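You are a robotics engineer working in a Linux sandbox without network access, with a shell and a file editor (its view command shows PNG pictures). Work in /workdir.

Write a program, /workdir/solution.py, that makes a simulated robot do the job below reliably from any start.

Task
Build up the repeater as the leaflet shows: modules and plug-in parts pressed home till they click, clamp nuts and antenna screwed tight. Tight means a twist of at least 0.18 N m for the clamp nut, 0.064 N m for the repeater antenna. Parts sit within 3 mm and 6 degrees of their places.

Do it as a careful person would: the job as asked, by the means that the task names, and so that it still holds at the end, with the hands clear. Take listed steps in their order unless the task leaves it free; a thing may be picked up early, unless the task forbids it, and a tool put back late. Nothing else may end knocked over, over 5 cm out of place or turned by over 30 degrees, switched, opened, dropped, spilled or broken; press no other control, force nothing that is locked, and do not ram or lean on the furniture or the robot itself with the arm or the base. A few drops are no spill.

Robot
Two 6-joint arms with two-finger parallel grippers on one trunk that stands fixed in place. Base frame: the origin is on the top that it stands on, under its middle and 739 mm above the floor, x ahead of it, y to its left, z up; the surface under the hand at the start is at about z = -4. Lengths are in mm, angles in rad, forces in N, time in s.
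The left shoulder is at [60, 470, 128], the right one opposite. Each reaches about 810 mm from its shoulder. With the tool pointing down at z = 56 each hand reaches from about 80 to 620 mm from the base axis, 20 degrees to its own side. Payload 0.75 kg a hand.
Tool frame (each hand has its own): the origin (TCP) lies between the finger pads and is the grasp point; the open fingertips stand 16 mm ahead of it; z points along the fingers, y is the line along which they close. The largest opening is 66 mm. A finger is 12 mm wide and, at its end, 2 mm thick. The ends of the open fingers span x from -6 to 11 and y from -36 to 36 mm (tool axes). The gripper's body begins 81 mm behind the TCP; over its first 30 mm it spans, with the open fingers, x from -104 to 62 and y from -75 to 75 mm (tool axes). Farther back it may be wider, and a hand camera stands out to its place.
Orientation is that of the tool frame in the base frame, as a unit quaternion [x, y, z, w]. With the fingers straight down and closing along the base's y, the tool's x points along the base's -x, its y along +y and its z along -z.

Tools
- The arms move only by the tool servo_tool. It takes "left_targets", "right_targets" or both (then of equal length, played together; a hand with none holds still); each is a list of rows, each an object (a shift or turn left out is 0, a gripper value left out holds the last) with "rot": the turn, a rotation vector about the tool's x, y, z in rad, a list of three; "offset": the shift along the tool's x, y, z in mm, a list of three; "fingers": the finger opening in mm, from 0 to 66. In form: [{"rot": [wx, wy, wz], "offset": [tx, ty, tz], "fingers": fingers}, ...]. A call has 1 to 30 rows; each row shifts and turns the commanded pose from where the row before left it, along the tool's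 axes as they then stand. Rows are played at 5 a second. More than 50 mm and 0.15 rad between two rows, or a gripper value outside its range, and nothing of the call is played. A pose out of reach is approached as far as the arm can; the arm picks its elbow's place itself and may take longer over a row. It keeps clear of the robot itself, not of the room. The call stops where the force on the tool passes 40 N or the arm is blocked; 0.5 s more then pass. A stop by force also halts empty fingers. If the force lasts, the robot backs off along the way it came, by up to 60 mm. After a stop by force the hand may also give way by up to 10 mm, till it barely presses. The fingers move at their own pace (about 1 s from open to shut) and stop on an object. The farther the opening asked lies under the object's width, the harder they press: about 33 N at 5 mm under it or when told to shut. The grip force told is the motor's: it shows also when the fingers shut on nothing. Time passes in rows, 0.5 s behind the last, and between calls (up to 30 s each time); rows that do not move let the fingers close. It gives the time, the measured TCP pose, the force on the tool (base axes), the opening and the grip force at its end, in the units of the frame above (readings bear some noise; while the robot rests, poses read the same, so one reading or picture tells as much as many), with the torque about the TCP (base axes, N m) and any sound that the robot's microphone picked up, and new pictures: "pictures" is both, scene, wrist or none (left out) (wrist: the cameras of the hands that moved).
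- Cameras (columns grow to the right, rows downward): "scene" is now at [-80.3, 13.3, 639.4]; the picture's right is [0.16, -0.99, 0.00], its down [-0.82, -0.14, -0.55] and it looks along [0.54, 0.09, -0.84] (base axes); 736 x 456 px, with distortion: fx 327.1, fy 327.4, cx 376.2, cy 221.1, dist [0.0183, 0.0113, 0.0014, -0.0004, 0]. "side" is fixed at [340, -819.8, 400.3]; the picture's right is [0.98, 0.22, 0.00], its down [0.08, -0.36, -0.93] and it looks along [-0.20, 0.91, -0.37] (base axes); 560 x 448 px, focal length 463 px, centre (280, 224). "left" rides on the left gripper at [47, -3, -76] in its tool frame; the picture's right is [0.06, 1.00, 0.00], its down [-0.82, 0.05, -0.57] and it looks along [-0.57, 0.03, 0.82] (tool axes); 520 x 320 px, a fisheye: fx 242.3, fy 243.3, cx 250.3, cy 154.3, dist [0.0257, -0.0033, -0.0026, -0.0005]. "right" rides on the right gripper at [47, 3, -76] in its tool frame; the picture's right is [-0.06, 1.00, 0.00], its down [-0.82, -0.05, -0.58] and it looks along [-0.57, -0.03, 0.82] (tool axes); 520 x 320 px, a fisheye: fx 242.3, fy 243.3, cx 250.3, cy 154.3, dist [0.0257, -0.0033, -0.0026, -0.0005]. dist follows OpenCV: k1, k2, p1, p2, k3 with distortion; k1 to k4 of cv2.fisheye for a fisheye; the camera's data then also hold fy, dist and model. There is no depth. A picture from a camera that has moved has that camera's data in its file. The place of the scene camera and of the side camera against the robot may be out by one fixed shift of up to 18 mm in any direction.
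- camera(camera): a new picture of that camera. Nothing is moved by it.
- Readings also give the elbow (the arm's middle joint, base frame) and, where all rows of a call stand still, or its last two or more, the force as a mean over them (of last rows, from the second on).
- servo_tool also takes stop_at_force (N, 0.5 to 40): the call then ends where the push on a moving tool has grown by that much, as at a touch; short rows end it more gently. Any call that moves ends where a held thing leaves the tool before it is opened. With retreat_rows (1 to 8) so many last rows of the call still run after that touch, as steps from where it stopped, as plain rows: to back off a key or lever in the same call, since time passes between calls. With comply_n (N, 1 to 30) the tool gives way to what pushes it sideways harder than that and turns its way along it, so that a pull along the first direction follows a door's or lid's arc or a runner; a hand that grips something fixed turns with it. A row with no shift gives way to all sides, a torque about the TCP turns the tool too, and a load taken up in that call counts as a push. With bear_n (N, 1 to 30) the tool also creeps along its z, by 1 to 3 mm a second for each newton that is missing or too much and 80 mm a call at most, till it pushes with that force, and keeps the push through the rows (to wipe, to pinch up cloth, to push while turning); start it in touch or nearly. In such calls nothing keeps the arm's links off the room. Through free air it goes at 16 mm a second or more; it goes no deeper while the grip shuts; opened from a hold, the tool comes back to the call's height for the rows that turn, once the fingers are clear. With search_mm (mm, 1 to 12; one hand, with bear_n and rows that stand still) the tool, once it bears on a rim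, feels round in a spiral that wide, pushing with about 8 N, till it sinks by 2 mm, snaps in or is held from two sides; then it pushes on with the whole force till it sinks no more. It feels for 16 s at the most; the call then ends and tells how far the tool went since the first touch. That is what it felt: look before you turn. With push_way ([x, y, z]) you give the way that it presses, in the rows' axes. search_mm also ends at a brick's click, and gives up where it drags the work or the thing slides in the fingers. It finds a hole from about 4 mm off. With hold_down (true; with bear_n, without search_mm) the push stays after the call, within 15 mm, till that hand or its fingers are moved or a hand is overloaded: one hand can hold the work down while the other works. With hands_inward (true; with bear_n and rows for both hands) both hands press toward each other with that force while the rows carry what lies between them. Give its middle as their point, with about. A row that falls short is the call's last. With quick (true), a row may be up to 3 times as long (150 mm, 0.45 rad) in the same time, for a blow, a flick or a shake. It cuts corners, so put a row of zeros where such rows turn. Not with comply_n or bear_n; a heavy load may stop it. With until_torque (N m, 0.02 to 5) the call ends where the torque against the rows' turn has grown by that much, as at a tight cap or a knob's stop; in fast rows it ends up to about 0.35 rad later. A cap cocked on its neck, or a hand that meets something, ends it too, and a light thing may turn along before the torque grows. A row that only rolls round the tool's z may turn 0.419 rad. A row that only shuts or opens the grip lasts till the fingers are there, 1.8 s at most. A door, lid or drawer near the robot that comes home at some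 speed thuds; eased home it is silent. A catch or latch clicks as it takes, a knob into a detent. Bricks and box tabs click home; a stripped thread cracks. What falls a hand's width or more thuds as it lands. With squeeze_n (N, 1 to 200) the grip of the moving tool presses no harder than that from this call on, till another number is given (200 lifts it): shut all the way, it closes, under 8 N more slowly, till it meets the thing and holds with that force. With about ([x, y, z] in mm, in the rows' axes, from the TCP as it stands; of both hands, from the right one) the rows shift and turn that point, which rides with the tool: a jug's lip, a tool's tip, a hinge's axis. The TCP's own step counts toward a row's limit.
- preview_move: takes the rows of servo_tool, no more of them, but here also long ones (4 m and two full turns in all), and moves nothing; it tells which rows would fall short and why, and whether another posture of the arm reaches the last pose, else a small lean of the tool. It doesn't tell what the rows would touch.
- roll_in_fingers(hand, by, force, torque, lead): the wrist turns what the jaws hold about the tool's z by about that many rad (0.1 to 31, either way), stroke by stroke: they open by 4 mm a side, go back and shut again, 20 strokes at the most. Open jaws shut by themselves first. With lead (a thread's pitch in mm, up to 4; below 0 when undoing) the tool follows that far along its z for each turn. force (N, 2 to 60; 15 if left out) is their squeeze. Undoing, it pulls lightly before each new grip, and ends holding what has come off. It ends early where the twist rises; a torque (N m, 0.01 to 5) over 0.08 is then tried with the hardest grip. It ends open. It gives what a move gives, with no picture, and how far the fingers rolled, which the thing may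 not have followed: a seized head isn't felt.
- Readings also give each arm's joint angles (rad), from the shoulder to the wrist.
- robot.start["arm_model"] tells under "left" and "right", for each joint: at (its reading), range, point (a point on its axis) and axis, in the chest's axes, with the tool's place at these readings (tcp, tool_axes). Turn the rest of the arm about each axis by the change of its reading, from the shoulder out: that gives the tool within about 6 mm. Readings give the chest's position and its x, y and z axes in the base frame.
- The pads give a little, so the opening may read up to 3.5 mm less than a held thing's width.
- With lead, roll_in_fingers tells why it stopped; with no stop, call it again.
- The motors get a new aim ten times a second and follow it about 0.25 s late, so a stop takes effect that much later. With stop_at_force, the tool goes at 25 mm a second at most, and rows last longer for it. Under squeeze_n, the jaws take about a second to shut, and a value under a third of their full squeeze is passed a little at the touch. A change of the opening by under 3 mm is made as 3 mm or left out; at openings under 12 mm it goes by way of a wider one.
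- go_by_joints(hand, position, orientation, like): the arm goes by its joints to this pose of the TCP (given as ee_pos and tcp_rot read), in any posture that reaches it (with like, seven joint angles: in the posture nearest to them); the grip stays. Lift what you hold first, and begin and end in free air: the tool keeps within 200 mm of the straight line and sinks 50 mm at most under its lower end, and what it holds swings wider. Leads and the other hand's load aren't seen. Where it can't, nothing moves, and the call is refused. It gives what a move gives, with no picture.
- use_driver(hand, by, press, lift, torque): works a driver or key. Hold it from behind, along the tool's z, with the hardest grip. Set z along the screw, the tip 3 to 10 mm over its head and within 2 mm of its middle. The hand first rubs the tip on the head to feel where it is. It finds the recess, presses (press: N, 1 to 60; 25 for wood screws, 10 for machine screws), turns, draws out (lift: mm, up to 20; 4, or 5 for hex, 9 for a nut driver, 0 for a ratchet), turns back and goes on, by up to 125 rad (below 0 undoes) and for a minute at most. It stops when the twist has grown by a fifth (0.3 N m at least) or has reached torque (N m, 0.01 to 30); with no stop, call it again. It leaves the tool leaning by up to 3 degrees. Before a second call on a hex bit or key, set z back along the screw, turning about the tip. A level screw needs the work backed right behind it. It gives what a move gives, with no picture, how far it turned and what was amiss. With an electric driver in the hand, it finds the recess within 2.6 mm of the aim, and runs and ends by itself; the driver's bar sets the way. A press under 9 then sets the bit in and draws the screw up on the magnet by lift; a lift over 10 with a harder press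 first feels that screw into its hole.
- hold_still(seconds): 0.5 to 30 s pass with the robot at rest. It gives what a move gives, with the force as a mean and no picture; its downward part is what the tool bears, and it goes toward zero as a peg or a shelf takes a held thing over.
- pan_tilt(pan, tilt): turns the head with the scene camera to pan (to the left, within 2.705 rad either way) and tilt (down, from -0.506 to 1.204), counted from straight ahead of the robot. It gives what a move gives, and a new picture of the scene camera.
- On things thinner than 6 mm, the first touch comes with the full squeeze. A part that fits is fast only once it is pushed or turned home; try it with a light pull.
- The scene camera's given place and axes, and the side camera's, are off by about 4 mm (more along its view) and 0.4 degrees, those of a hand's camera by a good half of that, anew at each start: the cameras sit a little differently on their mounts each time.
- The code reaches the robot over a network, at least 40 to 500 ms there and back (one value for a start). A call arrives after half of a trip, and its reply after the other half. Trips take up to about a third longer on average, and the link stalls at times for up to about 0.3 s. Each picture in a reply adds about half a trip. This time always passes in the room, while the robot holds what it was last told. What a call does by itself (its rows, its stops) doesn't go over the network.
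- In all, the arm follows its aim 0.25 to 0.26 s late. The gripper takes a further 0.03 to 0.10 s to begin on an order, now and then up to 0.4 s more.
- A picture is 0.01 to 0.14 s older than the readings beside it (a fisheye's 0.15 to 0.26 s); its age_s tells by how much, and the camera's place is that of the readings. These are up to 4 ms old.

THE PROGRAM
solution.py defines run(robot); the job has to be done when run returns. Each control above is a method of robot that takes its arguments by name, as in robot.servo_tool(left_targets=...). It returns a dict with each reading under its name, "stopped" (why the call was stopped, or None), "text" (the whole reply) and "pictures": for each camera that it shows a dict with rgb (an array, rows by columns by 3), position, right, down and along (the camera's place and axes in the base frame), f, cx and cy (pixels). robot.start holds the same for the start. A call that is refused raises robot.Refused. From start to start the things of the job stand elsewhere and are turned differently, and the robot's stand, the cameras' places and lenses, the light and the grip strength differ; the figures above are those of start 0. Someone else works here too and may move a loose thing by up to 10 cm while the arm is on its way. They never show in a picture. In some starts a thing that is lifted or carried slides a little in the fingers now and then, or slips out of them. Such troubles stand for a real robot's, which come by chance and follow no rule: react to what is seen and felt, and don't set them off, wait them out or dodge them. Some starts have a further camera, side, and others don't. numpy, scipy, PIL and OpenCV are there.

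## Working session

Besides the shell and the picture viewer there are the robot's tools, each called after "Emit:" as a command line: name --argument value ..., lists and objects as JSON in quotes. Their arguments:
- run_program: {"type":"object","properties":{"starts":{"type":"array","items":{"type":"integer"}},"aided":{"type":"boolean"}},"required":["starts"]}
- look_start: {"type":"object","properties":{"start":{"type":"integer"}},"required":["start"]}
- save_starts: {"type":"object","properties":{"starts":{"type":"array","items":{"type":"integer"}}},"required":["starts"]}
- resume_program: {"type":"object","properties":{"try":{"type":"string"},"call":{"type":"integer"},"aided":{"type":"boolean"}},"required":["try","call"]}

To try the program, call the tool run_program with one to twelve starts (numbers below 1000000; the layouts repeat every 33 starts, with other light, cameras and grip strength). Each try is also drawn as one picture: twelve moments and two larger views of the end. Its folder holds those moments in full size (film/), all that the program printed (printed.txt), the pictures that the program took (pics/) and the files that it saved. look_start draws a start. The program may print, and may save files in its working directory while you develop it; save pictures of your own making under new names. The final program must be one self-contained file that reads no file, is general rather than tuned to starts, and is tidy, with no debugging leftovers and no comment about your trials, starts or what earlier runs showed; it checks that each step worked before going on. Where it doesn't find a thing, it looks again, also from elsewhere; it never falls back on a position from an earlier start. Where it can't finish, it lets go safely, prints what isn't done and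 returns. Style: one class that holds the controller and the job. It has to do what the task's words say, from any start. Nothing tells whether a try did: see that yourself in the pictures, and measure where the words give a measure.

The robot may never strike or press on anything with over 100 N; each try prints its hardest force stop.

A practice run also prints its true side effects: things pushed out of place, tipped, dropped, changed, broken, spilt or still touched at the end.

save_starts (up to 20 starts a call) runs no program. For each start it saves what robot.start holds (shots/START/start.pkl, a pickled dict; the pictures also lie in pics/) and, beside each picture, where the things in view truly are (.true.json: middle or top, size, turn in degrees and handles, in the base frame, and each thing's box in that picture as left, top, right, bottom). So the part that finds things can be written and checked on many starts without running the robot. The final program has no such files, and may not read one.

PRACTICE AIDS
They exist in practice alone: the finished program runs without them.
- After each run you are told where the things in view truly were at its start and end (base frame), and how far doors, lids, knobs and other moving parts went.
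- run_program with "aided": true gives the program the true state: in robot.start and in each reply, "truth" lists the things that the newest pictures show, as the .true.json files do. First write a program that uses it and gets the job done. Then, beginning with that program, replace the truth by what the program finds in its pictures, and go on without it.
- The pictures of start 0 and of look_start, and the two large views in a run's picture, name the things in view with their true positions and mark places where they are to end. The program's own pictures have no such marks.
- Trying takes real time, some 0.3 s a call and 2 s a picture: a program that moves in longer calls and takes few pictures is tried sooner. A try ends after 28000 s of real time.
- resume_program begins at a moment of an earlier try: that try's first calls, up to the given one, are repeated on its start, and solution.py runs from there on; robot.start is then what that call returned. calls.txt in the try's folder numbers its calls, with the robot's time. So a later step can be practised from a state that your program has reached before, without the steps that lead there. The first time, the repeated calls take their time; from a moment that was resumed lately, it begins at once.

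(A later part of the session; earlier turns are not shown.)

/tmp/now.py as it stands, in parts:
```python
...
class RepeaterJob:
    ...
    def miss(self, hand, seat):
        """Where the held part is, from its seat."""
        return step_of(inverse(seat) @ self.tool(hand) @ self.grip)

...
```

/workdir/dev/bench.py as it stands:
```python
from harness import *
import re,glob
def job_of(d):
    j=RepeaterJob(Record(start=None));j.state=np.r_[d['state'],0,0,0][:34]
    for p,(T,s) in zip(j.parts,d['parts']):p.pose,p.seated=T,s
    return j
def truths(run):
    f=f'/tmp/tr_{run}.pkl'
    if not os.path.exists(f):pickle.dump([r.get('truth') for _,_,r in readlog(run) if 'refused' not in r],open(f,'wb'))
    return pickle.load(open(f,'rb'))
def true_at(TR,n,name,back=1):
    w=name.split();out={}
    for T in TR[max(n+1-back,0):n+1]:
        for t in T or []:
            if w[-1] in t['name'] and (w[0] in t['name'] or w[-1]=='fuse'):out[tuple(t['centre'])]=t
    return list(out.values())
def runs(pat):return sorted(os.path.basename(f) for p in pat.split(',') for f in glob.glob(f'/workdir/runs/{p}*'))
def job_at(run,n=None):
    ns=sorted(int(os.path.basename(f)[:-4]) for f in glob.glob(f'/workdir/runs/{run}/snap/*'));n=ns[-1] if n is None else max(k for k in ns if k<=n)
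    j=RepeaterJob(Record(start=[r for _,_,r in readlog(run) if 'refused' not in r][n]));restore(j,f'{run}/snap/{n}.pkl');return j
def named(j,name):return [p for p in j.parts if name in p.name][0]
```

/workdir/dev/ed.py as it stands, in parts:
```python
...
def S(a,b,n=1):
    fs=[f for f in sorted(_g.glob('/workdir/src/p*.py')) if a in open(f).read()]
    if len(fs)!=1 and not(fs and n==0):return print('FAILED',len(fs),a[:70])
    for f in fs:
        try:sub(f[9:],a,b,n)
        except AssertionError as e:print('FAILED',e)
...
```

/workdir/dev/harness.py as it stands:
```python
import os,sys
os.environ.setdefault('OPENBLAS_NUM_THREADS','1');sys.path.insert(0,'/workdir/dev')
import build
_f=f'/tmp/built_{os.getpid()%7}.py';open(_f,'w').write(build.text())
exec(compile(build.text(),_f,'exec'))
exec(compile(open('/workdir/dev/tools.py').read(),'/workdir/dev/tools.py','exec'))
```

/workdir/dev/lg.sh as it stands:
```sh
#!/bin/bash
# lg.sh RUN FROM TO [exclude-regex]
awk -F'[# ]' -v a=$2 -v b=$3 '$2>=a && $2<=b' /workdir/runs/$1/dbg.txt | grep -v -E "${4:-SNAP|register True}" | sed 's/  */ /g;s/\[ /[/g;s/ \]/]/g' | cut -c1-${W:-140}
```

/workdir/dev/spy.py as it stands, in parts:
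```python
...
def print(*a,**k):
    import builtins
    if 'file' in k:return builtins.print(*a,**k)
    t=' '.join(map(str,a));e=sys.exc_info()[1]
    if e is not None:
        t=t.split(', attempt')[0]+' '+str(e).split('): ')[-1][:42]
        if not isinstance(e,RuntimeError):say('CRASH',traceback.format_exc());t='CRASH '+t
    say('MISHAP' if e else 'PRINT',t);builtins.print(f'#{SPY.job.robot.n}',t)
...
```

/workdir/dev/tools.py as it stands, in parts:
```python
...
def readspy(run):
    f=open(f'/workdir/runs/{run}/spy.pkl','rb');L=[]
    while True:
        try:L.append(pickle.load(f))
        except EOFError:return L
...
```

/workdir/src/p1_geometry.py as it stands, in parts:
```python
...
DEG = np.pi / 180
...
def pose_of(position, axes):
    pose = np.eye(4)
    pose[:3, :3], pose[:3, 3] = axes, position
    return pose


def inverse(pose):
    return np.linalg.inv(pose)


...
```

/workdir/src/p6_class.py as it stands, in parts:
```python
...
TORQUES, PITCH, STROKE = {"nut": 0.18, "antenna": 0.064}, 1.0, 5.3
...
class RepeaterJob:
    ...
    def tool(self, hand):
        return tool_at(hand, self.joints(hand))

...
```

```bash
cd /workdir && python dev/sum.py 'purple|knob|antenna' 033_start325 | cut -c1-900;  python dev/sum.py 'antenna' $(ls runs | grep -E "^033_") | cut -c1-230; W=150 dev/lg.sh 033_start325 618 632 "SNAP|register True"; W=150 dev/lg.sh 033_start325 775 786 "SNAP|register True"
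```

```text
325#611 purple crystal: i83 Prw20 -38>52 SLID1/1 (-0.6,-0.3 h2.5 f6) H13:2 H18:2 H23:2 ! force on the tool passed its limit at lay_down i87 Plw20 -39>52 SLID3/0 (-0.3,0.2 h-0.6 f4) H13:2 H18:2 H23:2 (0.0,1.1 h-0.4 f8) p6:2 p11:2 <snap> p16:0 169s 
325#722 squelch knob: SEARCH i39 i48 i50 SEARCH i65 i42 survey SEARCH i43 i31 SEARCH i40 i40 SEARCH i89 i77 NOPLAN plan_drag i22 SEARCH i69 i85 i83 Prw20 -39>52 SLID3/0 SLID1/1 (-0.1,1.3 h1.2 f3) H13:2 H18:2 H23:2 ! force on the tool passed its limit at lay_down i74 i85 Plw20 0>0 SLID2/0 (-0.3,3.1 h0.3 f2) H13:-2 H15:-2 H20:-2 H25:-2 SLID1/0 (-0.5,2.7 h-3.8 f6) p6:2 <snap> p11:2 427s 
325#851 antenna: i80 i74 Prw12 -15>-15 (0.1,3.4 h6.0 f15) SLID2/2 (-0.6,-1.7 h9.2 f17) (-0.2,-3.0 h10.3 f16) SLID2/2 (-0.1,6.2 h3.5 f12) SLID5/8 (-0.7,-5.7 h13.1 f14) SLID1/1 (0.4,3.2 h8.3 f13) (-0.0,-4.3 h12.3 f15) SLID4/9 (-0.4,-4.9 h9.3 f13) (-0.4,-0.5 h12.9 f14) SLID1/1 (-0.5,3.9 h13.3 f15) SLID0/2 (0.2,1.1 h9.3 f13) (1.2,-2.3 h13.3 f15) SLID1/3 (-3.5,-0.9 h14.0 f15) (1.0,-1.6 h13.9 f15) !antenna it does not go in lay_down i96 i94 Prw12 -31>60 SLID7/2 SLID1/0 (-0.3,-0.5 h7.3 f10) s.04F s.04F s.04F s.04T s.07T 374s 
298#968 antenna: i78 i81 Prw12 -15>-15 SLID0/1 (-1.4,1.3 h2.3 f6) s.04F s.04F s.04F s.04T s.07T 140s 
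300#703 antenna: i78 i73 Prw12 -15>-15 SLID2/3 (0.1,-0.2 h4.7 f13) s.04F s.04F s.04F s.04T s.07T !antenna it does not stand in its seat i80 s.04T s.07T 187s 
302#669 antenna: i80 i81 Prw12 -15>-15 SLID2/2 (0.3,-0.2 h5.1 f14) s.04F s.04F s.04F s.04T s.07T 125s 
312#664 antenna: i78 i81 Prw12 -15>-15 (-0.1,-1.5 h8.2 f17) SLID1/3 (0.1,-0.6 h3.5 f14) s.04F s.04F s.04F s.04T s.07T 157s 
313#828 antenna: i78 i73 Prw12 -15>-15 SLID1/1 (-0.2,-0.5 h4.9 f11) s.04F s.04F s.04F s.04T s.07T 134s 
314#718 antenna: i75 i77 Prw12 -15>-15 SLID3/2 SLID1/2 (0.1,-0.0 h4.8 f14) s.04F s.04F s.04F s.04T s.07T 135s 
318#790 antenna: i80 i81 Prw12 -15>-15 (-0.1,-0.7 h2.6 f12) s.04F s.04F s.04F s.04T s.07T 132s 
320#700 antenna: i82 i78 Prw12 -15>-15 SLID2/2 SLID0/2 (0.1,0.0 h5.1 f13) s.04F s.04F s.04F s.04T s.07T 133s 
321#843 antenna: i78 i77 Prw12 -30>-30 SLID1/2 SLID1/0 (1.0,-2.6 h2.8 f4) (-2.1,4.3 h7.9 f11) (1.1,-2.7 h2.9 f12) (-2.0,5.8 h8.0 f9) (1.2,-2.7 h3.0 f2) (-3.3,4.4 h6.4 f11) (1.2,-0.3 h6.5 f10) s.04F s.04F s.04F s.04T s.07T 222s 
322#723 antenna: i78 i71 Prw12 -15>-15 SLID2/2 (0.2,0.1 h5.4 f11) s.04F s.04F s.04F s.04T s.07T 133s 
325#851 antenna: i80 i74 Prw12 -15>-15 (0.1,3.4 h6.0 f15) SLID2/2 (-0.6,-1.7 h9.2 f17) (-0.2,-3.0 h10.3 f16) SLID2/2 (-0.1,6.2 h3.5 f12) SLID5/8 (-0.7,-5.7 h13.1 f14) SLID1/1 (0.4,3.2 h8.3 f13) (-0.0,-4.3 h12.3 f15) SLID4/9 (-0.4,
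#620 1770 fingers 0 -> 18.8 off [0.6 0.2 -0.5] moved [-0.5 0.4 0.2] 31.0
#621 1772 SLID 0.60/41 [-0.1 -0.5 -0.7 0.5 -0.1 -0.1]
#623 1782 grip 0.79/40 [-0. 0.4 -1.8 0.8 -0.1 0.5]
#623 1782 host 0.62/45 [1.2 -1.5 0.2 0.1 0. 0.2]
#624 1784 grip 0.79/41 [-0.1 0.2 -0.8 -0.6 -0. 0.4]
#624 1784 host 0.22/42 [-0.2 1. -0. -0. -0. -0.]
#627 1790 grip 0.80/41 [-0.2 0.1 -0.5 -0.4 -0. 0.1]
#627 1790 host 0.52/15 [0.2 0.5 -0. -0. 0. -0.1]
#627 1790 miss [-0.6 -0.3 2.5 0.6 -0.1 0.1] [-1.4 -7.8 5.6] IN aim [0. 0.] lag [0.8 0.5 -2.8]
#628 1793 push right 13 [-0.3 0.1 2.2] [-1.1 10.1 17.4]
#629 1795 push right 18 [-0.4 0.1 2.1] [-4.6 -18.3 21.2]
#630 1796 push right 23 [-0.5 0.1 2.2] [-3.4 -6.9 29.2]
#631 1799 servo_tool: stopped in row 4 (right hand): the force on the tool passed | stopped in row 4 (right hand): the force on the tool passed its li
#631 1799 MISHAP purple crystal the force on the tool passed its limit at 
#776 2330 grip 0.71/34 [-0. -0.2 -1.7 0.2 0.3 0.]
#777 2332 grip 0.78/34 [0. 0.5 -2.3 0.5 0.2 -0.]
#777 2332 host 0.69/29 [0.1 -0.4 -0.1 0. 0. -0.1]
#779 2353 servo_tool: None | the right tool went since the first touch: [0.0, -1.2, -0.7]
#781 2355 SLID 0.65/34 [0.1 -0.3 1.2 -0.4 0.3 -0.1]
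#781 2355 host 0.43/28 [0.2 -0.1 0.1 -0. 0. 0.2]
#781 2355 miss [-0.1 1.3 1.2 0.5 0.8 1.6] [1. -0.8 2.8] IN aim [0. 0.] lag [-0.1 -0.1 -0.4]
#782 2358 push right 13 [-0.2 0.5 1.5] [-0.6 -1. 15.6]
#783 2360 push right 18 [-0.3 0.3 1.8] [-2.5 -3.1 23.2]
#784 2361 push right 23 [-0.4 0.4 1.8] [-3.5 -10.3 28.8]
#785 2364 servo_tool: stopped in row 4 (right hand): the force on the tool passed | stopped in row 4 (right hand): the force on the tool passed its li
#785 2364 MISHAP squelch knob the force on the tool passed its limit at 
```

```bash
cd /workdir && cat > dev/e1.py <<'EOF'
from ed import *
S('''                # A fuse is held at a slant and jams under a hard push; the fingertips press it home later.
                hardest = 24 if part.kind == "fuse" else 31
''','''                # A hand at a slant jams under a hard push; the fingertips then press the part home later.
                hardest = 31 if self.tool(hand)[2, 2] < -0.85 or part.kind == "key" else 24
''')
EOF
cd dev && python e1.py; W=120 ./lg.sh 033_start325 856 900 "SNAP|register True"; python cr.py 6 250 110+ '033_start325:antenna:856:895' '033_start321:antenna:858:880'
```

```text
#856 2593 approach 0.69/42 [271.9 137.1 -44.7 -0.3 0.3 140.3]
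#859 2599 fingers 0 -> 12.0 off [0. 0.5 0.6] moved [0.1 -0.1 -0.] 30.9
#860 2602 grip 0.77/59 [0.1 0. -0.2 -2. -0. -0.]
#862 2611 grip 0.84/59 [0.1 0.3 -0.3 -1.4 -0.1 -0.]
#863 2613 grip 0.86/59 [0.1 0.7 0.2 -1.7 -0. 0.]
#866 2620 grip 0.81/59 [0.2 2. 0.4 -2.3 -0.2 -0.]
#866 2620 miss [0.1 3.4 6. -0.2 0.3 0.1] [5.9 7.5 14.9] out aim [0. 0.] lag [0.3 1.9 5.3]
#871 2629 SLID 0.73/59 [0.6 1.4 -0.2 -1.9 -1. 0.]
#871 2629 miss [-0.6 -1.7 9.2 0.5 -0.5 -0.1] [3. 4.7 16.8] out aim [0. 0.] lag [-1.1 -0.5 7.9]
#876 2638 grip 0.85/58 [-0. -0.4 1.2 -2.7 -0. 0.]
#876 2638 miss [-0.2 -3. 10.3 -2.8 0.4 -0.] [3.6 5.4 16.1] out aim [0. 0.5] lag [-0.2 -0.8 6.7]
#881 2647 SLID 0.72/59 [-0.2 -0.4 -2.2 1.5 0.3 -0.]
#881 2647 miss [-0.1 6.2 3.5 4.3 0.6 -0.2] [5.6 8.4 12.4] out aim [0. 0.5] lag [0.2 1.6 2.9]
#886 2657 SLID 0.86/58 [-0.1 1. 4.8 -8. 0. 0.1]
#886 2657 miss [-0.7 -5.7 13.1 -8.2 0.3 -0.2] [4.6 7. 13.6] out aim [0.2 0.2] lag [-0.4 -0. 3.8]
#891 2667 SLID 0.73/57 [0.1 1.1 -0.9 -1.3 -0.1 0.]
#891 2667 miss [0.4 3.2 8.3 -1.1 0. 0.1] [4.8 5.8 13.] out aim [-0.2 0.8] lag [0.4 2. 4.1]
#896 2676 grip 0.85/55 [0.2 -1.3 0.1 -2.1 -0.4 0.]
#896 2676 miss [-0. -4.3 12.3 -1.7 0.1 0.2] [2.9 4.6 15.4] out aim [0.8 -0.5] lag [-0.5 -0.2 7.1]
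15
```

View /workdir/v/a.png

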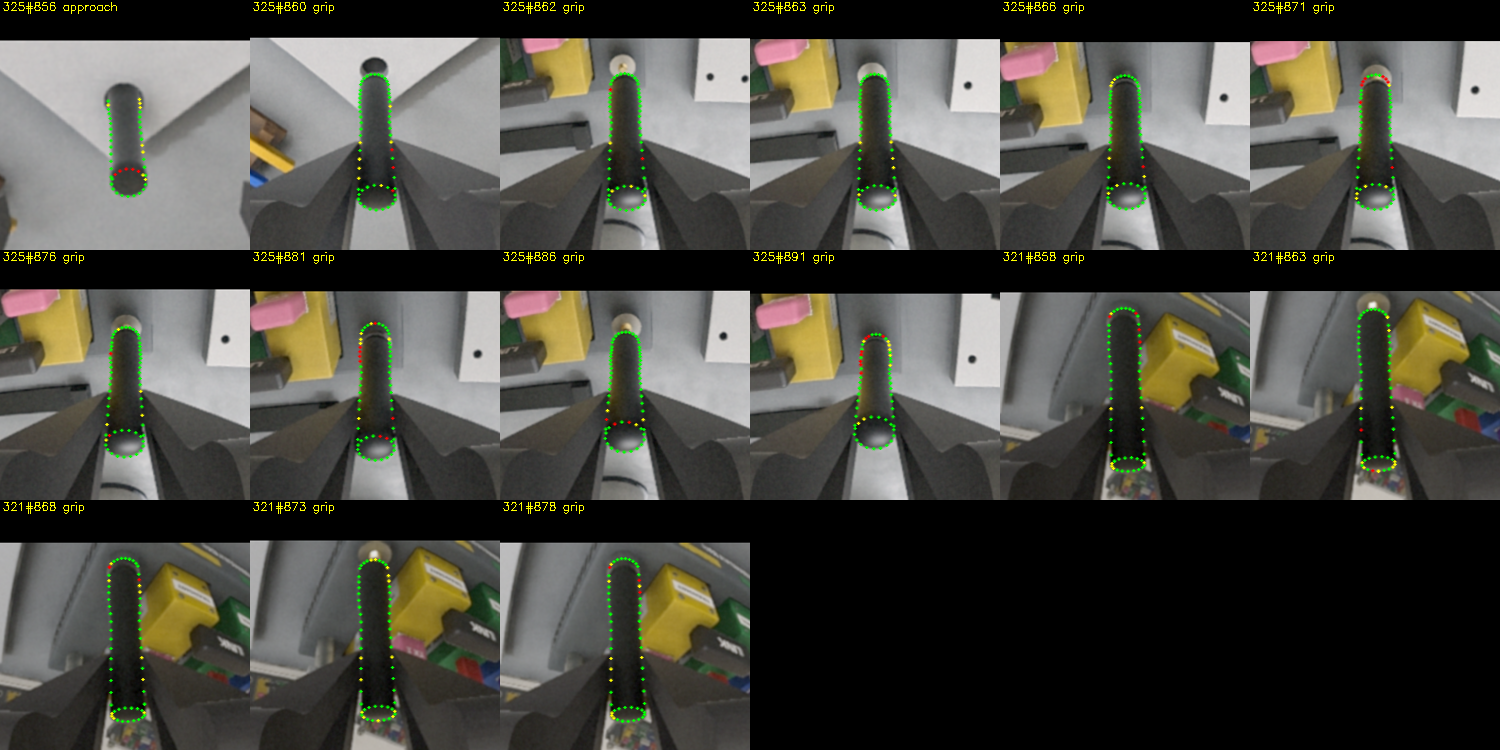

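```bash
cd /workdir/dev && cat > t85.py <<'EOF'
from bench import *
for run in runs(sys.argv[1]):
    M={}
    for l in open(f'/workdir/runs/{run}/dbg.txt'):
        m=re.match(r'#(\d+) \d+ miss (.*)',l)
        if m:M[int(m[1])]=([float(x) for x in re.findall(r'-?\d+\.?\d*',m[2])],' IN ' in l)
    out=[];hov=None;first=None
    for tag,n,d in readspy(run):
        if tag=='approach' and d['name']=='antenna':first=None
        if tag=='grip' and d['name']=='antenna':
            g=inverse(d['tool'])@d['out']
            if first is None:first=d['grip']
            if n in M:
                v=np.array(M[n][0]);seat=d['out']@inverse(pose_of(v[:3],Rotation.from_rotvec(v[3:6]*DEG).as_matrix()))
                a=(inverse(seat)@d['tool']@hov)[:3,3];b=(inverse(seat)@d['tool']@first)[:3,3]
                out.append(f'[{v[0]:.1f},{v[1]:.1f} h{v[2]:.1f}{"*"*M[n][1]} | {a[0]:.1f},{a[1]:.1f} h{a[2]:.1f} | {b[0]:.1f},{b[1]:.1f} h{b[2]:.1f} f{v[8]:.0f}]')
            else:hov=g
    if out:print(run[9:],*out[:7])
EOF
python t85.py 030,031,032,033
```

```text
283 [0.0,0.7 h4.1* | 0.1,-0.0 h3.7 | 0.2,-0.6 h3.7 f15]
284 [1.1,2.8 h8.1 | 0.2,3.8 h8.2 | -1.1,3.4 h8.5 f19] [1.3,1.9 h8.3 | -0.3,3.7 h8.2 | -1.5,3.3 h8.4 f16] [0.2,0.1 h4.4* | -3.2,1.5 h4.6 | -4.5,1.1 h4.9 f11]
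288 [0.8,-0.7 h6.6 | 0.9,-1.3 h6.1 | 0.8,-0.5 h2.6 f10] [-1.7,3.0 h7.9 | -1.7,3.7 h9.6 | -1.8,4.4 h6.1 f11] [0.3,-0.0 h5.4 | 0.4,0.5 h5.9 | 0.2,1.3 h2.5 f9] [0.5,-0.1 h5.7 | 0.6,-0.2 h5.8 | 0.5,0.6 h2.3 f10] [-1.5,2.8 h8.2 | -1.6,4.8 h9.2 | -1.7,5.6 h5.7 f12] [0.3,-0.9 h7.1 | -0.1,0.4 h9.5 | -0.2,1.4 h6.1 f10] [-0.5,6.0 h8.0 | -0.6,5.9 h9.1 | -0.8,6.9 h5.7 f11]
290 [-0.0,0.5 h4.1* | -0.5,-0.4 h4.2 | 0.2,-0.7 h3.6 f12]
291 [0.3,3.2 h5.0 | 0.2,1.9 h5.5 | -0.3,3.3 h4.3 f15] [-0.9,-4.0 h8.6 | -1.9,-1.9 h9.1 | -2.4,-0.5 h7.9 f15] [0.5,0.4 h6.1 | -0.3,3.6 h5.5 | -0.8,5.0 h4.3 f16] [0.2,-1.0 h1.5* | -0.5,5.1 h5.3 | -1.1,6.6 h4.1 f11]
293 [0.5,0.7 h3.5* | -0.4,-0.4 h3.2 | -0.4,-0.6 h2.3 f6]
294 [0.1,3.3 h5.9 | -0.0,1.6 h5.0 | -0.6,1.1 h3.6 f17] [-0.4,-2.5 h10.1 | -1.4,-1.5 h8.7 | -2.0,-2.0 h7.3 f17] [0.1,-0.2 h4.4* | -0.9,4.1 h5.2 | -1.5,3.7 h3.8 f15]
295 [-1.2,1.7 h8.9 | -2.3,2.5 h8.9 | -2.4,1.4 h8.7 f16] [-1.1,-2.1 h9.0 | -2.2,-0.7 h9.0 | -2.3,-1.8 h8.8 f11] [0.3,0.3 h5.5 | -2.0,0.8 h5.2 | -2.0,-0.4 h5.0 f7] [0.4,0.8 h5.0* | -2.9,-0.3 h5.1 | -2.9,-1.5 h4.9 f8]
296 [0.3,0.4 h7.1 | 0.2,3.0 h6.2 | -0.3,4.2 h6.0 f17] [-0.7,-1.8 h10.9 | -1.5,1.3 h10.0 | -1.9,2.5 h9.9 f18] [-0.9,1.8 h10.8 | -1.8,7.8 h10.3 | -2.3,9.0 h10.2 f19] [0.4,-1.0 h11.0 | -0.4,4.8 h10.3 | -0.9,6.1 h10.2 f18] [0.6,3.3 h7.4 | -0.4,9.1 h6.8 | -0.9,10.3 h6.8 f16] [-0.7,-2.0 h11.6 | -1.3,6.5 h10.8 | -1.8,7.8 h10.8 f17] [-1.1,5.5 h11.7 | -2.6,10.6 h11.2 | -3.0,11.8 h11.3 f12]
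265 [-1.1,1.1 h2.9* | -0.9,0.9 h2.8 | 0.0,0.4 h2.9 f7]
268 [-2.2,-2.1 h4.8 | -0.9,-0.7 h4.5 | -2.4,-2.4 h4.8 f12] [2.4,3.0 h7.9 | 0.7,2.2 h8.6 | -0.8,0.5 h8.9 f16] [0.8,0.3 h3.2* | -2.2,-0.9 h4.5 | -3.7,-2.6 h4.7 f12]
269 [-0.2,0.2 h6.7* | -0.9,0.9 h5.9 | -0.7,1.0 h5.4 f12]
271 [0.0,-0.7 h4.1* | -0.1,2.3 h4.9 | 0.4,3.7 h5.8 f10]
272 [0.2,1.1 h4.0* | -0.6,-0.1 h3.7 | -0.6,-1.0 h4.0 f14]
282 [0.2,-0.9 h3.0* | 0.1,1.0 h4.4 | 0.3,1.3 h3.6 f14]
286 [0.0,-0.3 h4.6* | 0.3,2.3 h4.9 | -0.0,2.5 h3.6 f12]
292 [-0.1,-0.2 h4.5* | 0.0,2.4 h5.2 | -0.6,1.9 h3.8 f13]
297 [0.3,0.5 h4.2* | -0.5,-0.8 h4.0 | -0.3,-1.7 h3.7 f13]
299 [0.2,0.6 h6.7* | 0.2,2.7 h6.4 | 0.6,8.8 h4.3 f9]
303 [0.3,0.2 h5.8* | 0.3,1.7 h5.6 | -0.3,1.7 h4.2 f15]
306 [1.3,0.6 h7.7 | 0.4,1.9 h8.5 | 0.5,1.2 h6.8 f13] [0.1,-0.6 h3.0* | -0.5,1.8 h4.8 | -0.4,1.2 h3.1 f8]
308 [0.0,-0.4 h4.7* | 0.1,1.7 h5.4 | -0.1,2.4 h5.1 f11]
309 [0.4,0.6 h7.3* | 0.2,3.0 h7.5 | 0.9,7.4 h4.3 f14]
310 [0.0,-0.5 h3.9* | 0.4,0.8 h3.9 | -0.5,0.5 h3.5 f11]
311 [-2.3,-1.4 h4.4 | -1.3,-0.3 h4.8 | -1.6,-1.3 h3.9 f10] [1.7,1.5 h7.8 | 2.0,3.2 h8.6 | 1.7,2.2 h7.7 f16] [0.7,0.7 h8.1 | 0.5,2.5 h8.5 | 0.2,1.5 h7.6 f16] [-2.4,-1.2 h4.3 | -1.9,0.9 h4.6 | -2.2,-0.1 h3.7 f13] [2.4,2.2 h7.8 | -0.0,2.8 h8.5 | -0.3,1.8 h7.6 f16] [0.1,-0.1 h4.5* | -3.0,-0.1 h4.7 | -3.3,-1.2 h3.8 f8]
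298 [-1.4,1.3 h2.3* | 0.8,0.1 h4.3 | 0.8,0.1 h2.2 f6]
300 [0.1,-0.2 h4.7* | 0.2,1.9 h5.3 | -0.1,1.6 h3.2 f13]
302 [0.3,-0.2 h5.1* | 0.5,2.4 h5.9 | 0.7,2.5 h3.5 f14]
312 [-0.1,-1.5 h8.2 | -0.9,-0.9 h8.3 | -0.9,-1.4 h7.2 f17] [0.1,-0.6 h3.5* | -0.5,2.1 h4.6 | -0.5,1.7 h3.5 f14]
313 [-0.2,-0.5 h4.9* | -0.1,1.0 h4.5 | -0.0,1.1 h3.5 f11]
314 [0.1,-0.0 h4.8* | 0.4,1.9 h5.4 | 0.1,0.5 h1.5 f14]
318 [-0.1,-0.7 h2.6* | -0.1,1.0 h4.3 | -0.2,1.1 h2.8 f12]
320 [0.1,0.0 h5.1* | 0.1,2.2 h5.9 | 1.0,1.6 h3.7 f13]
321 [1.0,-2.6 h2.8 | 0.6,-1.4 h3.0 | 2.7,-3.4 h4.0 f4] [-2.1,4.3 h7.9 | -2.4,4.4 h6.9 | -0.3,2.4 h7.8 f11] [1.1,-2.7 h2.9 | 0.5,-1.4 h2.9 | 2.6,-3.3 h3.9 f12] [-2.0,5.8 h8.0 | -2.0,5.4 h6.8 | 0.1,3.4 h7.7 f9] [1.2,-2.7 h3.0 | 0.8,-1.7 h3.0 | 2.9,-3.6 h4.1 f2] [-3.3,4.4 h6.4 | -2.9,3.5 h6.6 | -0.8,1.5 h7.6 f11] [1.2,-0.3 h6.5* | 0.7,0.3 h6.9 | 2.8,-1.6 h7.9 f10]
322 [0.2,0.1 h5.4* | 0.0,2.1 h5.1 | 1.5,1.7 h3.0 f11]
325 [0.1,3.4 h6.0 | -0.2,2.5 h5.7 | -0.2,3.1 h5.5 f15] [-0.6,-1.7 h9.2 | -1.9,-2.3 h9.5 | -2.0,-1.7 h9.4 f17] [-0.2,-3.0 h10.3 | -1.5,-1.2 h9.4 | -1.6,-0.6 h9.3 f16] [-0.1,6.2 h3.5 | -1.0,4.8 h6.0 | -1.1,5.3 h5.8 f12] [-0.7,-5.7 h13.1 | -1.6,-2.1 h10.4 | -1.6,-1.5 h10.3 f14] [0.4,3.2 h8.3 | -0.6,7.1 h7.1 | -0.7,7.6 h7.0 f13] [-0.0,-4.3 h12.3 | -1.5,2.5 h11.1 | -1.6,3.0 h11.0 f15]
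```

```bash
cd /workdir && python dev/sum.py 'antenna' $(ls runs | grep -E "^02[289]_") | sed 's/i[0-9]* //g; s/s\.0[0-9][TF] //g' | cut -c1-330; W=150 dev/lg.sh 033_start300 762 772 "SNAP"; cd dev; python cr.py 4 300 130+ '033_start300:antenna:716:810:check_seat,rec'
```

```text
199#972 antenna: Prw12 -15>-15 (3.2,-1.1 h3.4 f5) (-3.4,1.8 h9.5 f6) (-0.3,1.6 h8.6 f6) SLID3/3 (6.2,-3.4 h4.3 f3) SLID3/4 (3.8,-3.0 h7.3 f8) SLID1/0 (-1.3,1.3 h2.4 f4) (-7.5,5.4 h9.3 f6) (6.8,-4.7 h6.6 f10) SLID1/0 (-1.4,0.4 h6.4 f9) SLID5/3 (8.4,-5.3 h7.9 f6) SLID1/1 (3.7,-1.0 h5.0 f4) !nna it has slid too far in the fingers l
201#746 antenna: Prw12 -15>-15 (0.2,0.6 h4.5 f11) 135s 
202#667 antenna: Prw12 -10>-15 SLID4/6 (-6.4,-2.4 h3.1 f11) (6.7,4.4 h8.2 f8) (-2.5,-0.5 h3.9 f4) (-6.3,-3.5 h8.1 f12) (-3.3,-0.9 h4.4 f4) (12.3,5.8 h3.7 f2) (1.2,1.2 h7.2 f7) (-10.6,-4.0 h7.2 f13) (-3.4,-2.9 h7.8 f14) (12.0,5.6 h2.2 f3) (-8.7,-4.4 h7.8 f7) (-4.1,-2.4 h7.3 f11) (1.8,1.8 h1.5 f4) (-0.1,-1.6 h1.1 f2) !antenna it d
204#713 antenna: Prw12 -14>-15 SLID1/1 (0.3,-0.1 h4.0 f12) 123s 
207#704 antenna: Prw12 -15>-15 (0.3,0.6 h4.1 f13) 116s 
208#749 antenna: Prw12 -15>-15 SLID1/2 (0.1,0.0 h3.8 f15) 116s 
209#654 antenna: Prw12 -15>-15 (0.2,0.5 h4.0 f14) 136s 
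210#769 antenna: SEARCH SEARCH survey SEARCH SEARCH SEARCH Prw12 -8>-15 SLID2/3 (0.5,-0.6 h3.0 f10) 354s 
223#2822 antenna: SEARCH SEARCH survey SEARCH NOPLAN plan_drag !antenna the fingers can't get at it NOPLAN plan_drag !antenna the fingers can't get at it SEARCH SEARCH survey SEARCH SEARCH SEARCH !arm was blocked (hand on something out SEARCH SEARCH survey SEARCH SEARCH SEARCH SEARCH !antenna it is not seen survey SEARCH SEARCH 
231#709 antenna: Prw12 -15>-15 (0.5,1.5 h2.3 f9) (-0.4,-0.5 h6.4 f6) (0.2,-1.6 h6.6 f12) (0.5,1.5 h1.9 f7) (1.2,0.8 h5.3 f4) !antenna it does not stand in its seat 200s 
233#803 antenna: Prw12 -15>-15 SLID0/1 (0.2,-0.3 h4.2 f14) 138s 
235#845 antenna: Prw12 -15>-15 (0.8,0.6 h2.7 f15) 134s 
244#743 antenna: Prw12 -15>-15 SLID1/3 (0.1,-0.2 h4.6 f14) 130s 
245#754 antenna: Prw12 -15>-15 (0.5,0.3 h3.8 f14) 134s 
246#653 antenna: Prw12 -15>-15 (0.2,-0.3 h3.9 f15) 133s 
247#861 antenna: Prw12 -15>-15 (0.2,-0.7 h3.6 f13) 133s 
256#744 antenna: NOPLAN plan_drag !antenna the fingers can't get at it NOPLAN plan_drag !antenna the fingers can't get at it NOPLAN plan_drag !antenna the fingers can't get at it NOPLAN plan_drag !antenna the fingers can't get at it NOPLAN plan_drag !antenna the fingers can't get at it NOPLAN plan_drag !antenna the fingers can't
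249#887 antenna: Prw12 -15>-15 (0.4,-0.1 h3.8 f12) 122s 
250#938 antenna: Prw12 -15>-15 SLID1/0 SLID1/0 (-0.2,1.2 h3.1 f13) 141s 
251#752 antenna: Prw12 -15>-15 (-1.1,0.6 h6.3 f6) (1.0,-0.4 h7.9 f2) (-1.0,-0.3 h8.6 f3) (0.4,0.4 h9.4 f4) (2.0,0.5 h8.6 f3) (-1.0,-0.4 h7.6 f4) (-3.4,-2.5 h10.3 f0) (0.5,3.6 h10.5 f1) (-0.7,-2.2 h10.1 f1) (4.1,3.0 h7.2 f4) (-3.0,-0.9 h7.9 f4) (0.4,2.0 h6.7 f1) (2.2,0.7 h9.2 f2) (1.0,-2.0 h8.3 f4) !antenna it does not go in lay_
252#779 antenna: Prw12 -15>-15 (-0.1,-0.2 h4.1 f11) 143s 
253#890 antenna: Prw12 -15>-15 (0.8,2.5 h6.6 f15) (0.7,-0.5 h4.2 f3) 143s 
254#679 antenna: Prw12 -15>-15 (0.2,-1.0 h3.4 f13) 162s 
281#706 antenna: Prw12 -15>-15 (0.3,0.0 h4.1 f14) 125s 
289#675 antenna: Prw12 -15>-15 (0.1,-0.8 h3.3 f13) 144s 
#762 1973 stroke 0.6 0.00 False 0.58 [0.7 0.5 -1.6] [1.1 -0.2 -0.5] 0.16 12.2 29.0
#767 1980 stroke 0.6 0.00 False 0.57 [0. 0.4 -1.7] [-2.1 -3.4 0.3] 0.17 12.2 29.1
#768 1982 register True [0.47, 0.97, 0.0, 0.68, 0.82, 0.92] [2.0, 79.0, 0.0, 2.0, 7.0, 13.0] [0.1 -0.2 0.2 -0. -0. 0.] [-0. -0.5 -0.2 0.3 -2. 0.1]
#768 1982 check_seat 0.79/32 [3.5 -6.4 8.9 -4.3 -6.4 -65.4]
#768 1982 MISHAP antenna it does not stand in its seat
#770 1989 register True [0.37, 0.91, 0.6, 0.6, 0.56, 0.88] [30.0, 11.0, 12.0, 16.0, 14.0, 28.0] [-0.5 0.1 -0.1 -0.1 0. 0.1] [0.1 -0.2 -0.3 0.2 -2. 0.1
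#770 1989 inspect antenna right 0.80 False [115. -50. 90.] [0. -0. 1.] [0.85]
#771 1995 register True [0.0, 0.97, 0.0, 0.75, 0.83, 0.88] [0.0, 77.0, 0.0, 3.0, 8.0, 13.0] [0.6 -0.6 0. -0. -0. -0.2] [0.2 -0.5 -0.3 0.2 -1.8 0.1]
4
```

View /workdir/v/a.png

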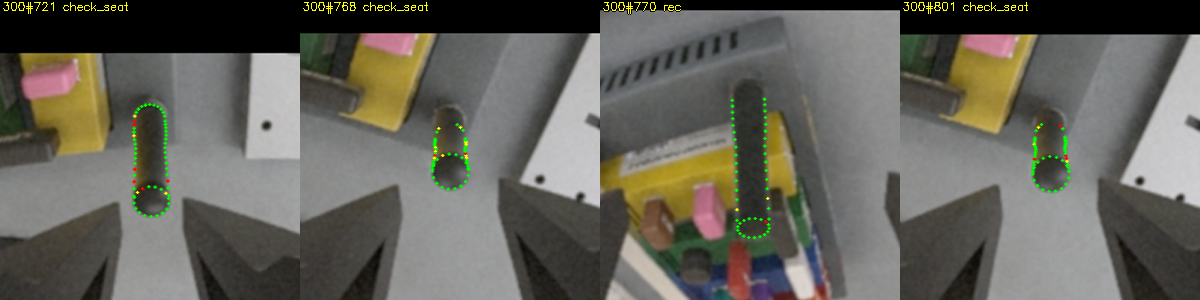

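```bash
cd /workdir && cat > dev/e1.py <<'EOF'
from ed import *
S('''        if part.kind in TORQUES:
            entered = off < 2.6 and -3 < miss[2] - part.proud < (1.8 if part.kind == "nut" else 5.5 - 1.5 * off)
''','''        if part.kind == "nut":
            entered = off < 2.6 and -3 < miss[2] - part.proud < 1.8
        elif part.kind == "antenna":
            entered = off < 4 and -3 < miss[2] - part.proud < max(5.5 - 1.5 * off, 2.7)
''')
EOF
cd dev && python e1.py; cd ..; python dev/sum.py 'left clamp|orange' 033_start318 033_start314 | cut -c1-500; python dev/sum.py 'teal' 033_start313 | cut -c1-500;  python dev/sum.py 'fuse' 033_start321 033_start298 | cut -c1-500; python dev/sum.py . $(ls runs | grep ^033_) | grep -c survey; python dev/sum.py . $(ls runs | grep ^033_) | grep survey | grep -v "looking round" | sed 's/ (.*//' | cut -c1-200
```

```text
318#224 left clamp nut: i96 i97 Plw25 -23>-22 !mp nut the fingers did not close on it i97 i97 Plw25 22>23 SLID4/0 <thud> !held thing left the tool; the commande i43 i41 SEARCH i95 i78 SEARCH NOPLAN plan_drag i96 i91 i85 i79 NOPLAN plan_drag i84 i74 NOPLAN plan_drag i88 i91 i87 Plw25 38>-52 SLID3/3 Plw25 -38>52 (-0.4,-0.9 h5.8 f5) set1 s.11F s.11F s.11F s.11F s.11F s.11F s.11F s.11T s.19T 463s 
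318#475 orange link: i89 Plw44 -38>52 SLID4/0 SLID0/0 !orange link it hangs by its edge lay_down i87 Plw44 -38>52 SLID1/0 SLID1/1 (-0.5,-0.1 h1.5 f5) H13:1 H18:1 <snap> H23:-0 122s 
314#202 left clamp nut: i94 i92 Plw25 37>38 (-0.0,-0.3 h6.9 f10) s.11F s.11F s.11F s.11F s.11F s.11F s.11F s.11T s.19T 186s 
314#379 orange link: i82 Plw44 -8>-8 SLID4/2 !held thing left the tool; the commande i84 Plw44 -30>60 (-0.3,0.1 h3.7 f5) H13:1 <snap> H15:-0 92s 
313#546 teal crystal: i79 Prw32 -45>-45 Prw20 -45>45 SLID8/1 !teal crystal it hangs by its edge lay_down i81 Prw20 -38>52 SLID0/1 (-0.4,0.6 h5.4 f11) (-0.2,0.5 h0.9 f7) <snap> H13:1 154s 
321#519 rear fuse: i93 Prw26 0>0 Plw26 -38>52 SLID1/1 SLID0/7 !use it has slid too far in the fingers lay_down i97 Plw26 -38>52 SLID1/7 (1.2,-0.9 h6.5 f17) (0.6,-0.1 h5.1 f15) H13:5 H18:4 H23:1 (0.1,-0.0 h1.9 f5) p6:1 p8:1 p13:0 <snap> p18:-1 169s 
321#582 front fuse: i77 i75 Prw26 15>15 set2 Plw26 -52>38 SLID1/0 SLID0/0 (0.5,0.0 h5.0 f12) H13:5 H18:3 H20:1 SLID0/0 (0.3,0.1 h0.8 f5) p6:3 p8:1 p13:1 <snap> p18:-1 123s 
298#650 rear fuse: i96 Plw26 -0>0 Plw26 -38>52 SLID2/2 (0.7,0.8 h6.5 f19) H13:6 H18:6 <snap> H23:0 95s 
298#685 front fuse: i93 Prw26 -11>-15 Plw26 -45>45 !front fuse it is not where it was i0 SEARCH i85 Plw26 23>15 Plw26 -45>45 SLID1/1 (-0.3,-0.1 h5.0 f13) H13:5 H18:5 H23:1 <snap> (-0.0,-0.4 h-0.4 f2) 171s 
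21
298#94 control module: i98 i92 i90 i88 i88 SEARCH i96 i96 i92 i91 i88 SEARCH survey SEARCH i96 i93 i90 i89 i88 SEARCH SEARCH !control module it is not seen survey SEARCH SEARCH !control module it is n
304#103 control module: i96 i96 i97 Plw60 30>-60 Plw32 -70>20 set-1
313#679 squelch knob: i0 SEARCH i28 SEARCH i59 i50 i36 survey SEARCH i67 i34 SEARCH i37 i31 SEARCH i44 i43 SEARCH i34 SEARCH i51 i49 i45 !squelch knob it is not seen survey SEARCH i54 i51 i34 SEARCH S
314#447 black link: i61 i64 SEARCH i22 SEARCH survey SEARCH i40 i16 SEARCH SEARCH Prw44 23>23 Prw44 -45>45
320#579 brown crystal: i0 SEARCH survey SEARCH i85 Prw32 -30>-30 SLID1/1 Prw20 -38>52 SLID1/1
321#295 right clamp nut: i0 SEARCH i28 SEARCH i37 i33 survey SEARCH i52 i46 i49 SEARCH i26 SEARCH i36 SEARCH i91 SEARCH i40 i61 Prw25 14>-30
321#742 squelch knob: i0 SEARCH i60 i46 i35 SEARCH i30 survey SEARCH i91 Prw20 -0>0 Plw20 -22>-22 SLID2/0
322#534 teal crystal: i65 i83 Prw20 -11>15 survey SEARCH i84 Prw20 15>15 Plw20 -38>52 SLID1/3
325#722 squelch knob: SEARCH i39 i48 i50 SEARCH i65 i42 survey SEARCH i43 i31 SEARCH i40 i40 SEARCH i89 i77 NOPLAN plan_drag i22 SEARCH i69 i85 i83 Prw20 -39>52 SLID3/0 SLID1/1
```

```bash
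cd /workdir && W=140 dev/lg.sh 033_start318 224 300 "SNAP|register True| drag|found"; cd dev;  python cr.py 5 290 90+ '033_start318:left clamp:224:296'
```

```text
#224 647 check_seat 0.89/25 [-1. -0.5 1.5 -0.1 0.2 0.1]
#224 647 DONE clamp bar
#224 647 BEGIN left clamp nut
#225 652 inspect left clamp nut left 0.96 False [17. 107. 8.] [0. -0. 1.] [0.96]
#229 672 inspect left clamp nut right 0.97 True [19. 108. 8.] [0. -0. 1.] [0.97, 0.94]
#229 672 PLAN left clamp nut left w25 c2.3 g0.6 -23>-22 seat
#233 692 approach 0.97/38 [130.8 61. -80.6 -0.3 -0. 72.5]
#236 697 fingers 0 -> 0.0 off [1.6 1.9 0.3] moved [1.2 -0.8 1.] 20.3
#236 697 MISHAP left clamp nut the fingers did not close on it
#238 699 fingers 4 -> 4.0 off [-0.8 0.5 -0.3] moved [1.3 0.8 -0.2] 0.1
#240 705 inspect left clamp nut left 0.97 False [30. 109. 8.] [0. -0. 1.] [0.97]
#244 724 inspect left clamp nut right 0.97 True [31. 109. 8.] [0. -0. 1.] [0.97, 0.95]
#244 724 PLAN left clamp nut left w25 c5.0 g1.2 22>23 seat
#248 744 approach 0.97/41 [145.5 62.2 -81.5 0.1 -0.1 -108.5]
#251 749 fingers 0 -> 24.1 off [0.2 0. 1.9] moved [0.7 -1.7 -0.1] 25.7
#252 751 SLID 0.76/55 [-0.3 3. -2.6 -0.1 -0. -0.]
#254 762 servo_tool: stopped in row 21 (left hand): the held thing left the tool; | heard: thud / stopped in row 21 (left hand): the held th
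#254 762 MISHAP left clamp nut the held thing left the tool; the commande
#257 768 inspect left clamp nut left 0.43 False [-90. 72. 53.] [-0. -0.7 0.7] [0.46]
#259 780 inspect left clamp nut left 0.41 True [-88. 72. 52.] [-0. -0.7 0.7] [0.49, 0.1]
#262 795 SEARCH left clamp nut [-26. 95. 7.] .51 .55 .94*
#263 799 inspect left clamp nut left 0.95 False [-25. 95. 6.] [0. -0. 1.] [0.95]
#264 806 inspect left clamp nut left 0.78 True [-25. 95. 7.] [0. 0. -1.] [0.75, 0.81]
#264 806 neighbour rear fuse 0.07/40
#264 806 SEARCH rear fuse [-174. 83. 5.] .03 .96*
#264 806 NOPLAN left clamp nut
#264 806 CALL plan_drag
#264 806 way left [17.1 57.5 0.] [-0.1 0. -1.]
#265 814 approach 0.84/62 [90.4 47.9 -67.6 130. 124.2 0.3]
#271 830 inspect left clamp nut left 0.96 False [-79. 110. 6.] [0. 0. 1.] [0.96]
#272 834 inspect left clamp nut left 0.91 False [-80. 110. 6.] [-0. 0. 1.] [0.96, 0.83]
#273 836 inspect left clamp nut left 0.85 False [-79. 111. 7.] [-0. 0. -1.] [0.81, 0.83, 0.87]
#275 844 inspect left clamp nut left 0.79 True [-79. 111. 6.] [0. 0. -1.] [0.83, 0.87, 0.67]
#275 844 neighbour brown crystal 0.53/23
#275 844 NOPLAN left clamp nut
#275 844 CALL plan_drag
#275 844 way left [8.5 28.8 0.] [-0. 0. -1.]
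#276 850 approach 0.73/52 [36. 63.8 -68.1 129.2 124.6 0.4]
#282 862 inspect left clamp nut left 0.84 False [-101. 116. 5.] [0. -0. 1.] [0.84]
#283 869 inspect left clamp nut left 0.74 True [-101. 116. 5.] [0. 0. -1.] [0.66, 0.81]
#283 869 NOPLAN left clamp nut
#283 869 CALL plan_drag
#283 869 way left [-7.3 119.8 0.] [-0. 0. -1.]
#284 877 approach 0.77/55 [14.1 68.6 -68.6 132.2 121.5 0.7]
#291 894 inspect left clamp nut left 0.88 False [-216. 112. 5.] [0. -0. -1.] [0.88]
#292 898 inspect left clamp nut left 0.91 False [-217. 112. 4.] [-0. 0. 1.] [0.96, 0.84]
#293 900 inspect left clamp nut left 0.87 True [-215. 113. 6.] [0. 0. -1.] [0.88, 0.87, 0.83]
#293 900 PLAN left clamp nut left w25 c6.6 g0.6 38>-52 [-280. 100. 12.]
#295 910 approach 0.83/58 [-100.2 65.2 -68.1 114.3 138.6 0.5]
#298 915 fingers 0 -> 24.1 off [-0.2 -0.3 0.8] moved [-0. -0.1 -0.2] 25.7
#299 917 grip 0.79/75 [-0. 2.4 0.7 0.2 0. -0.]
24
```

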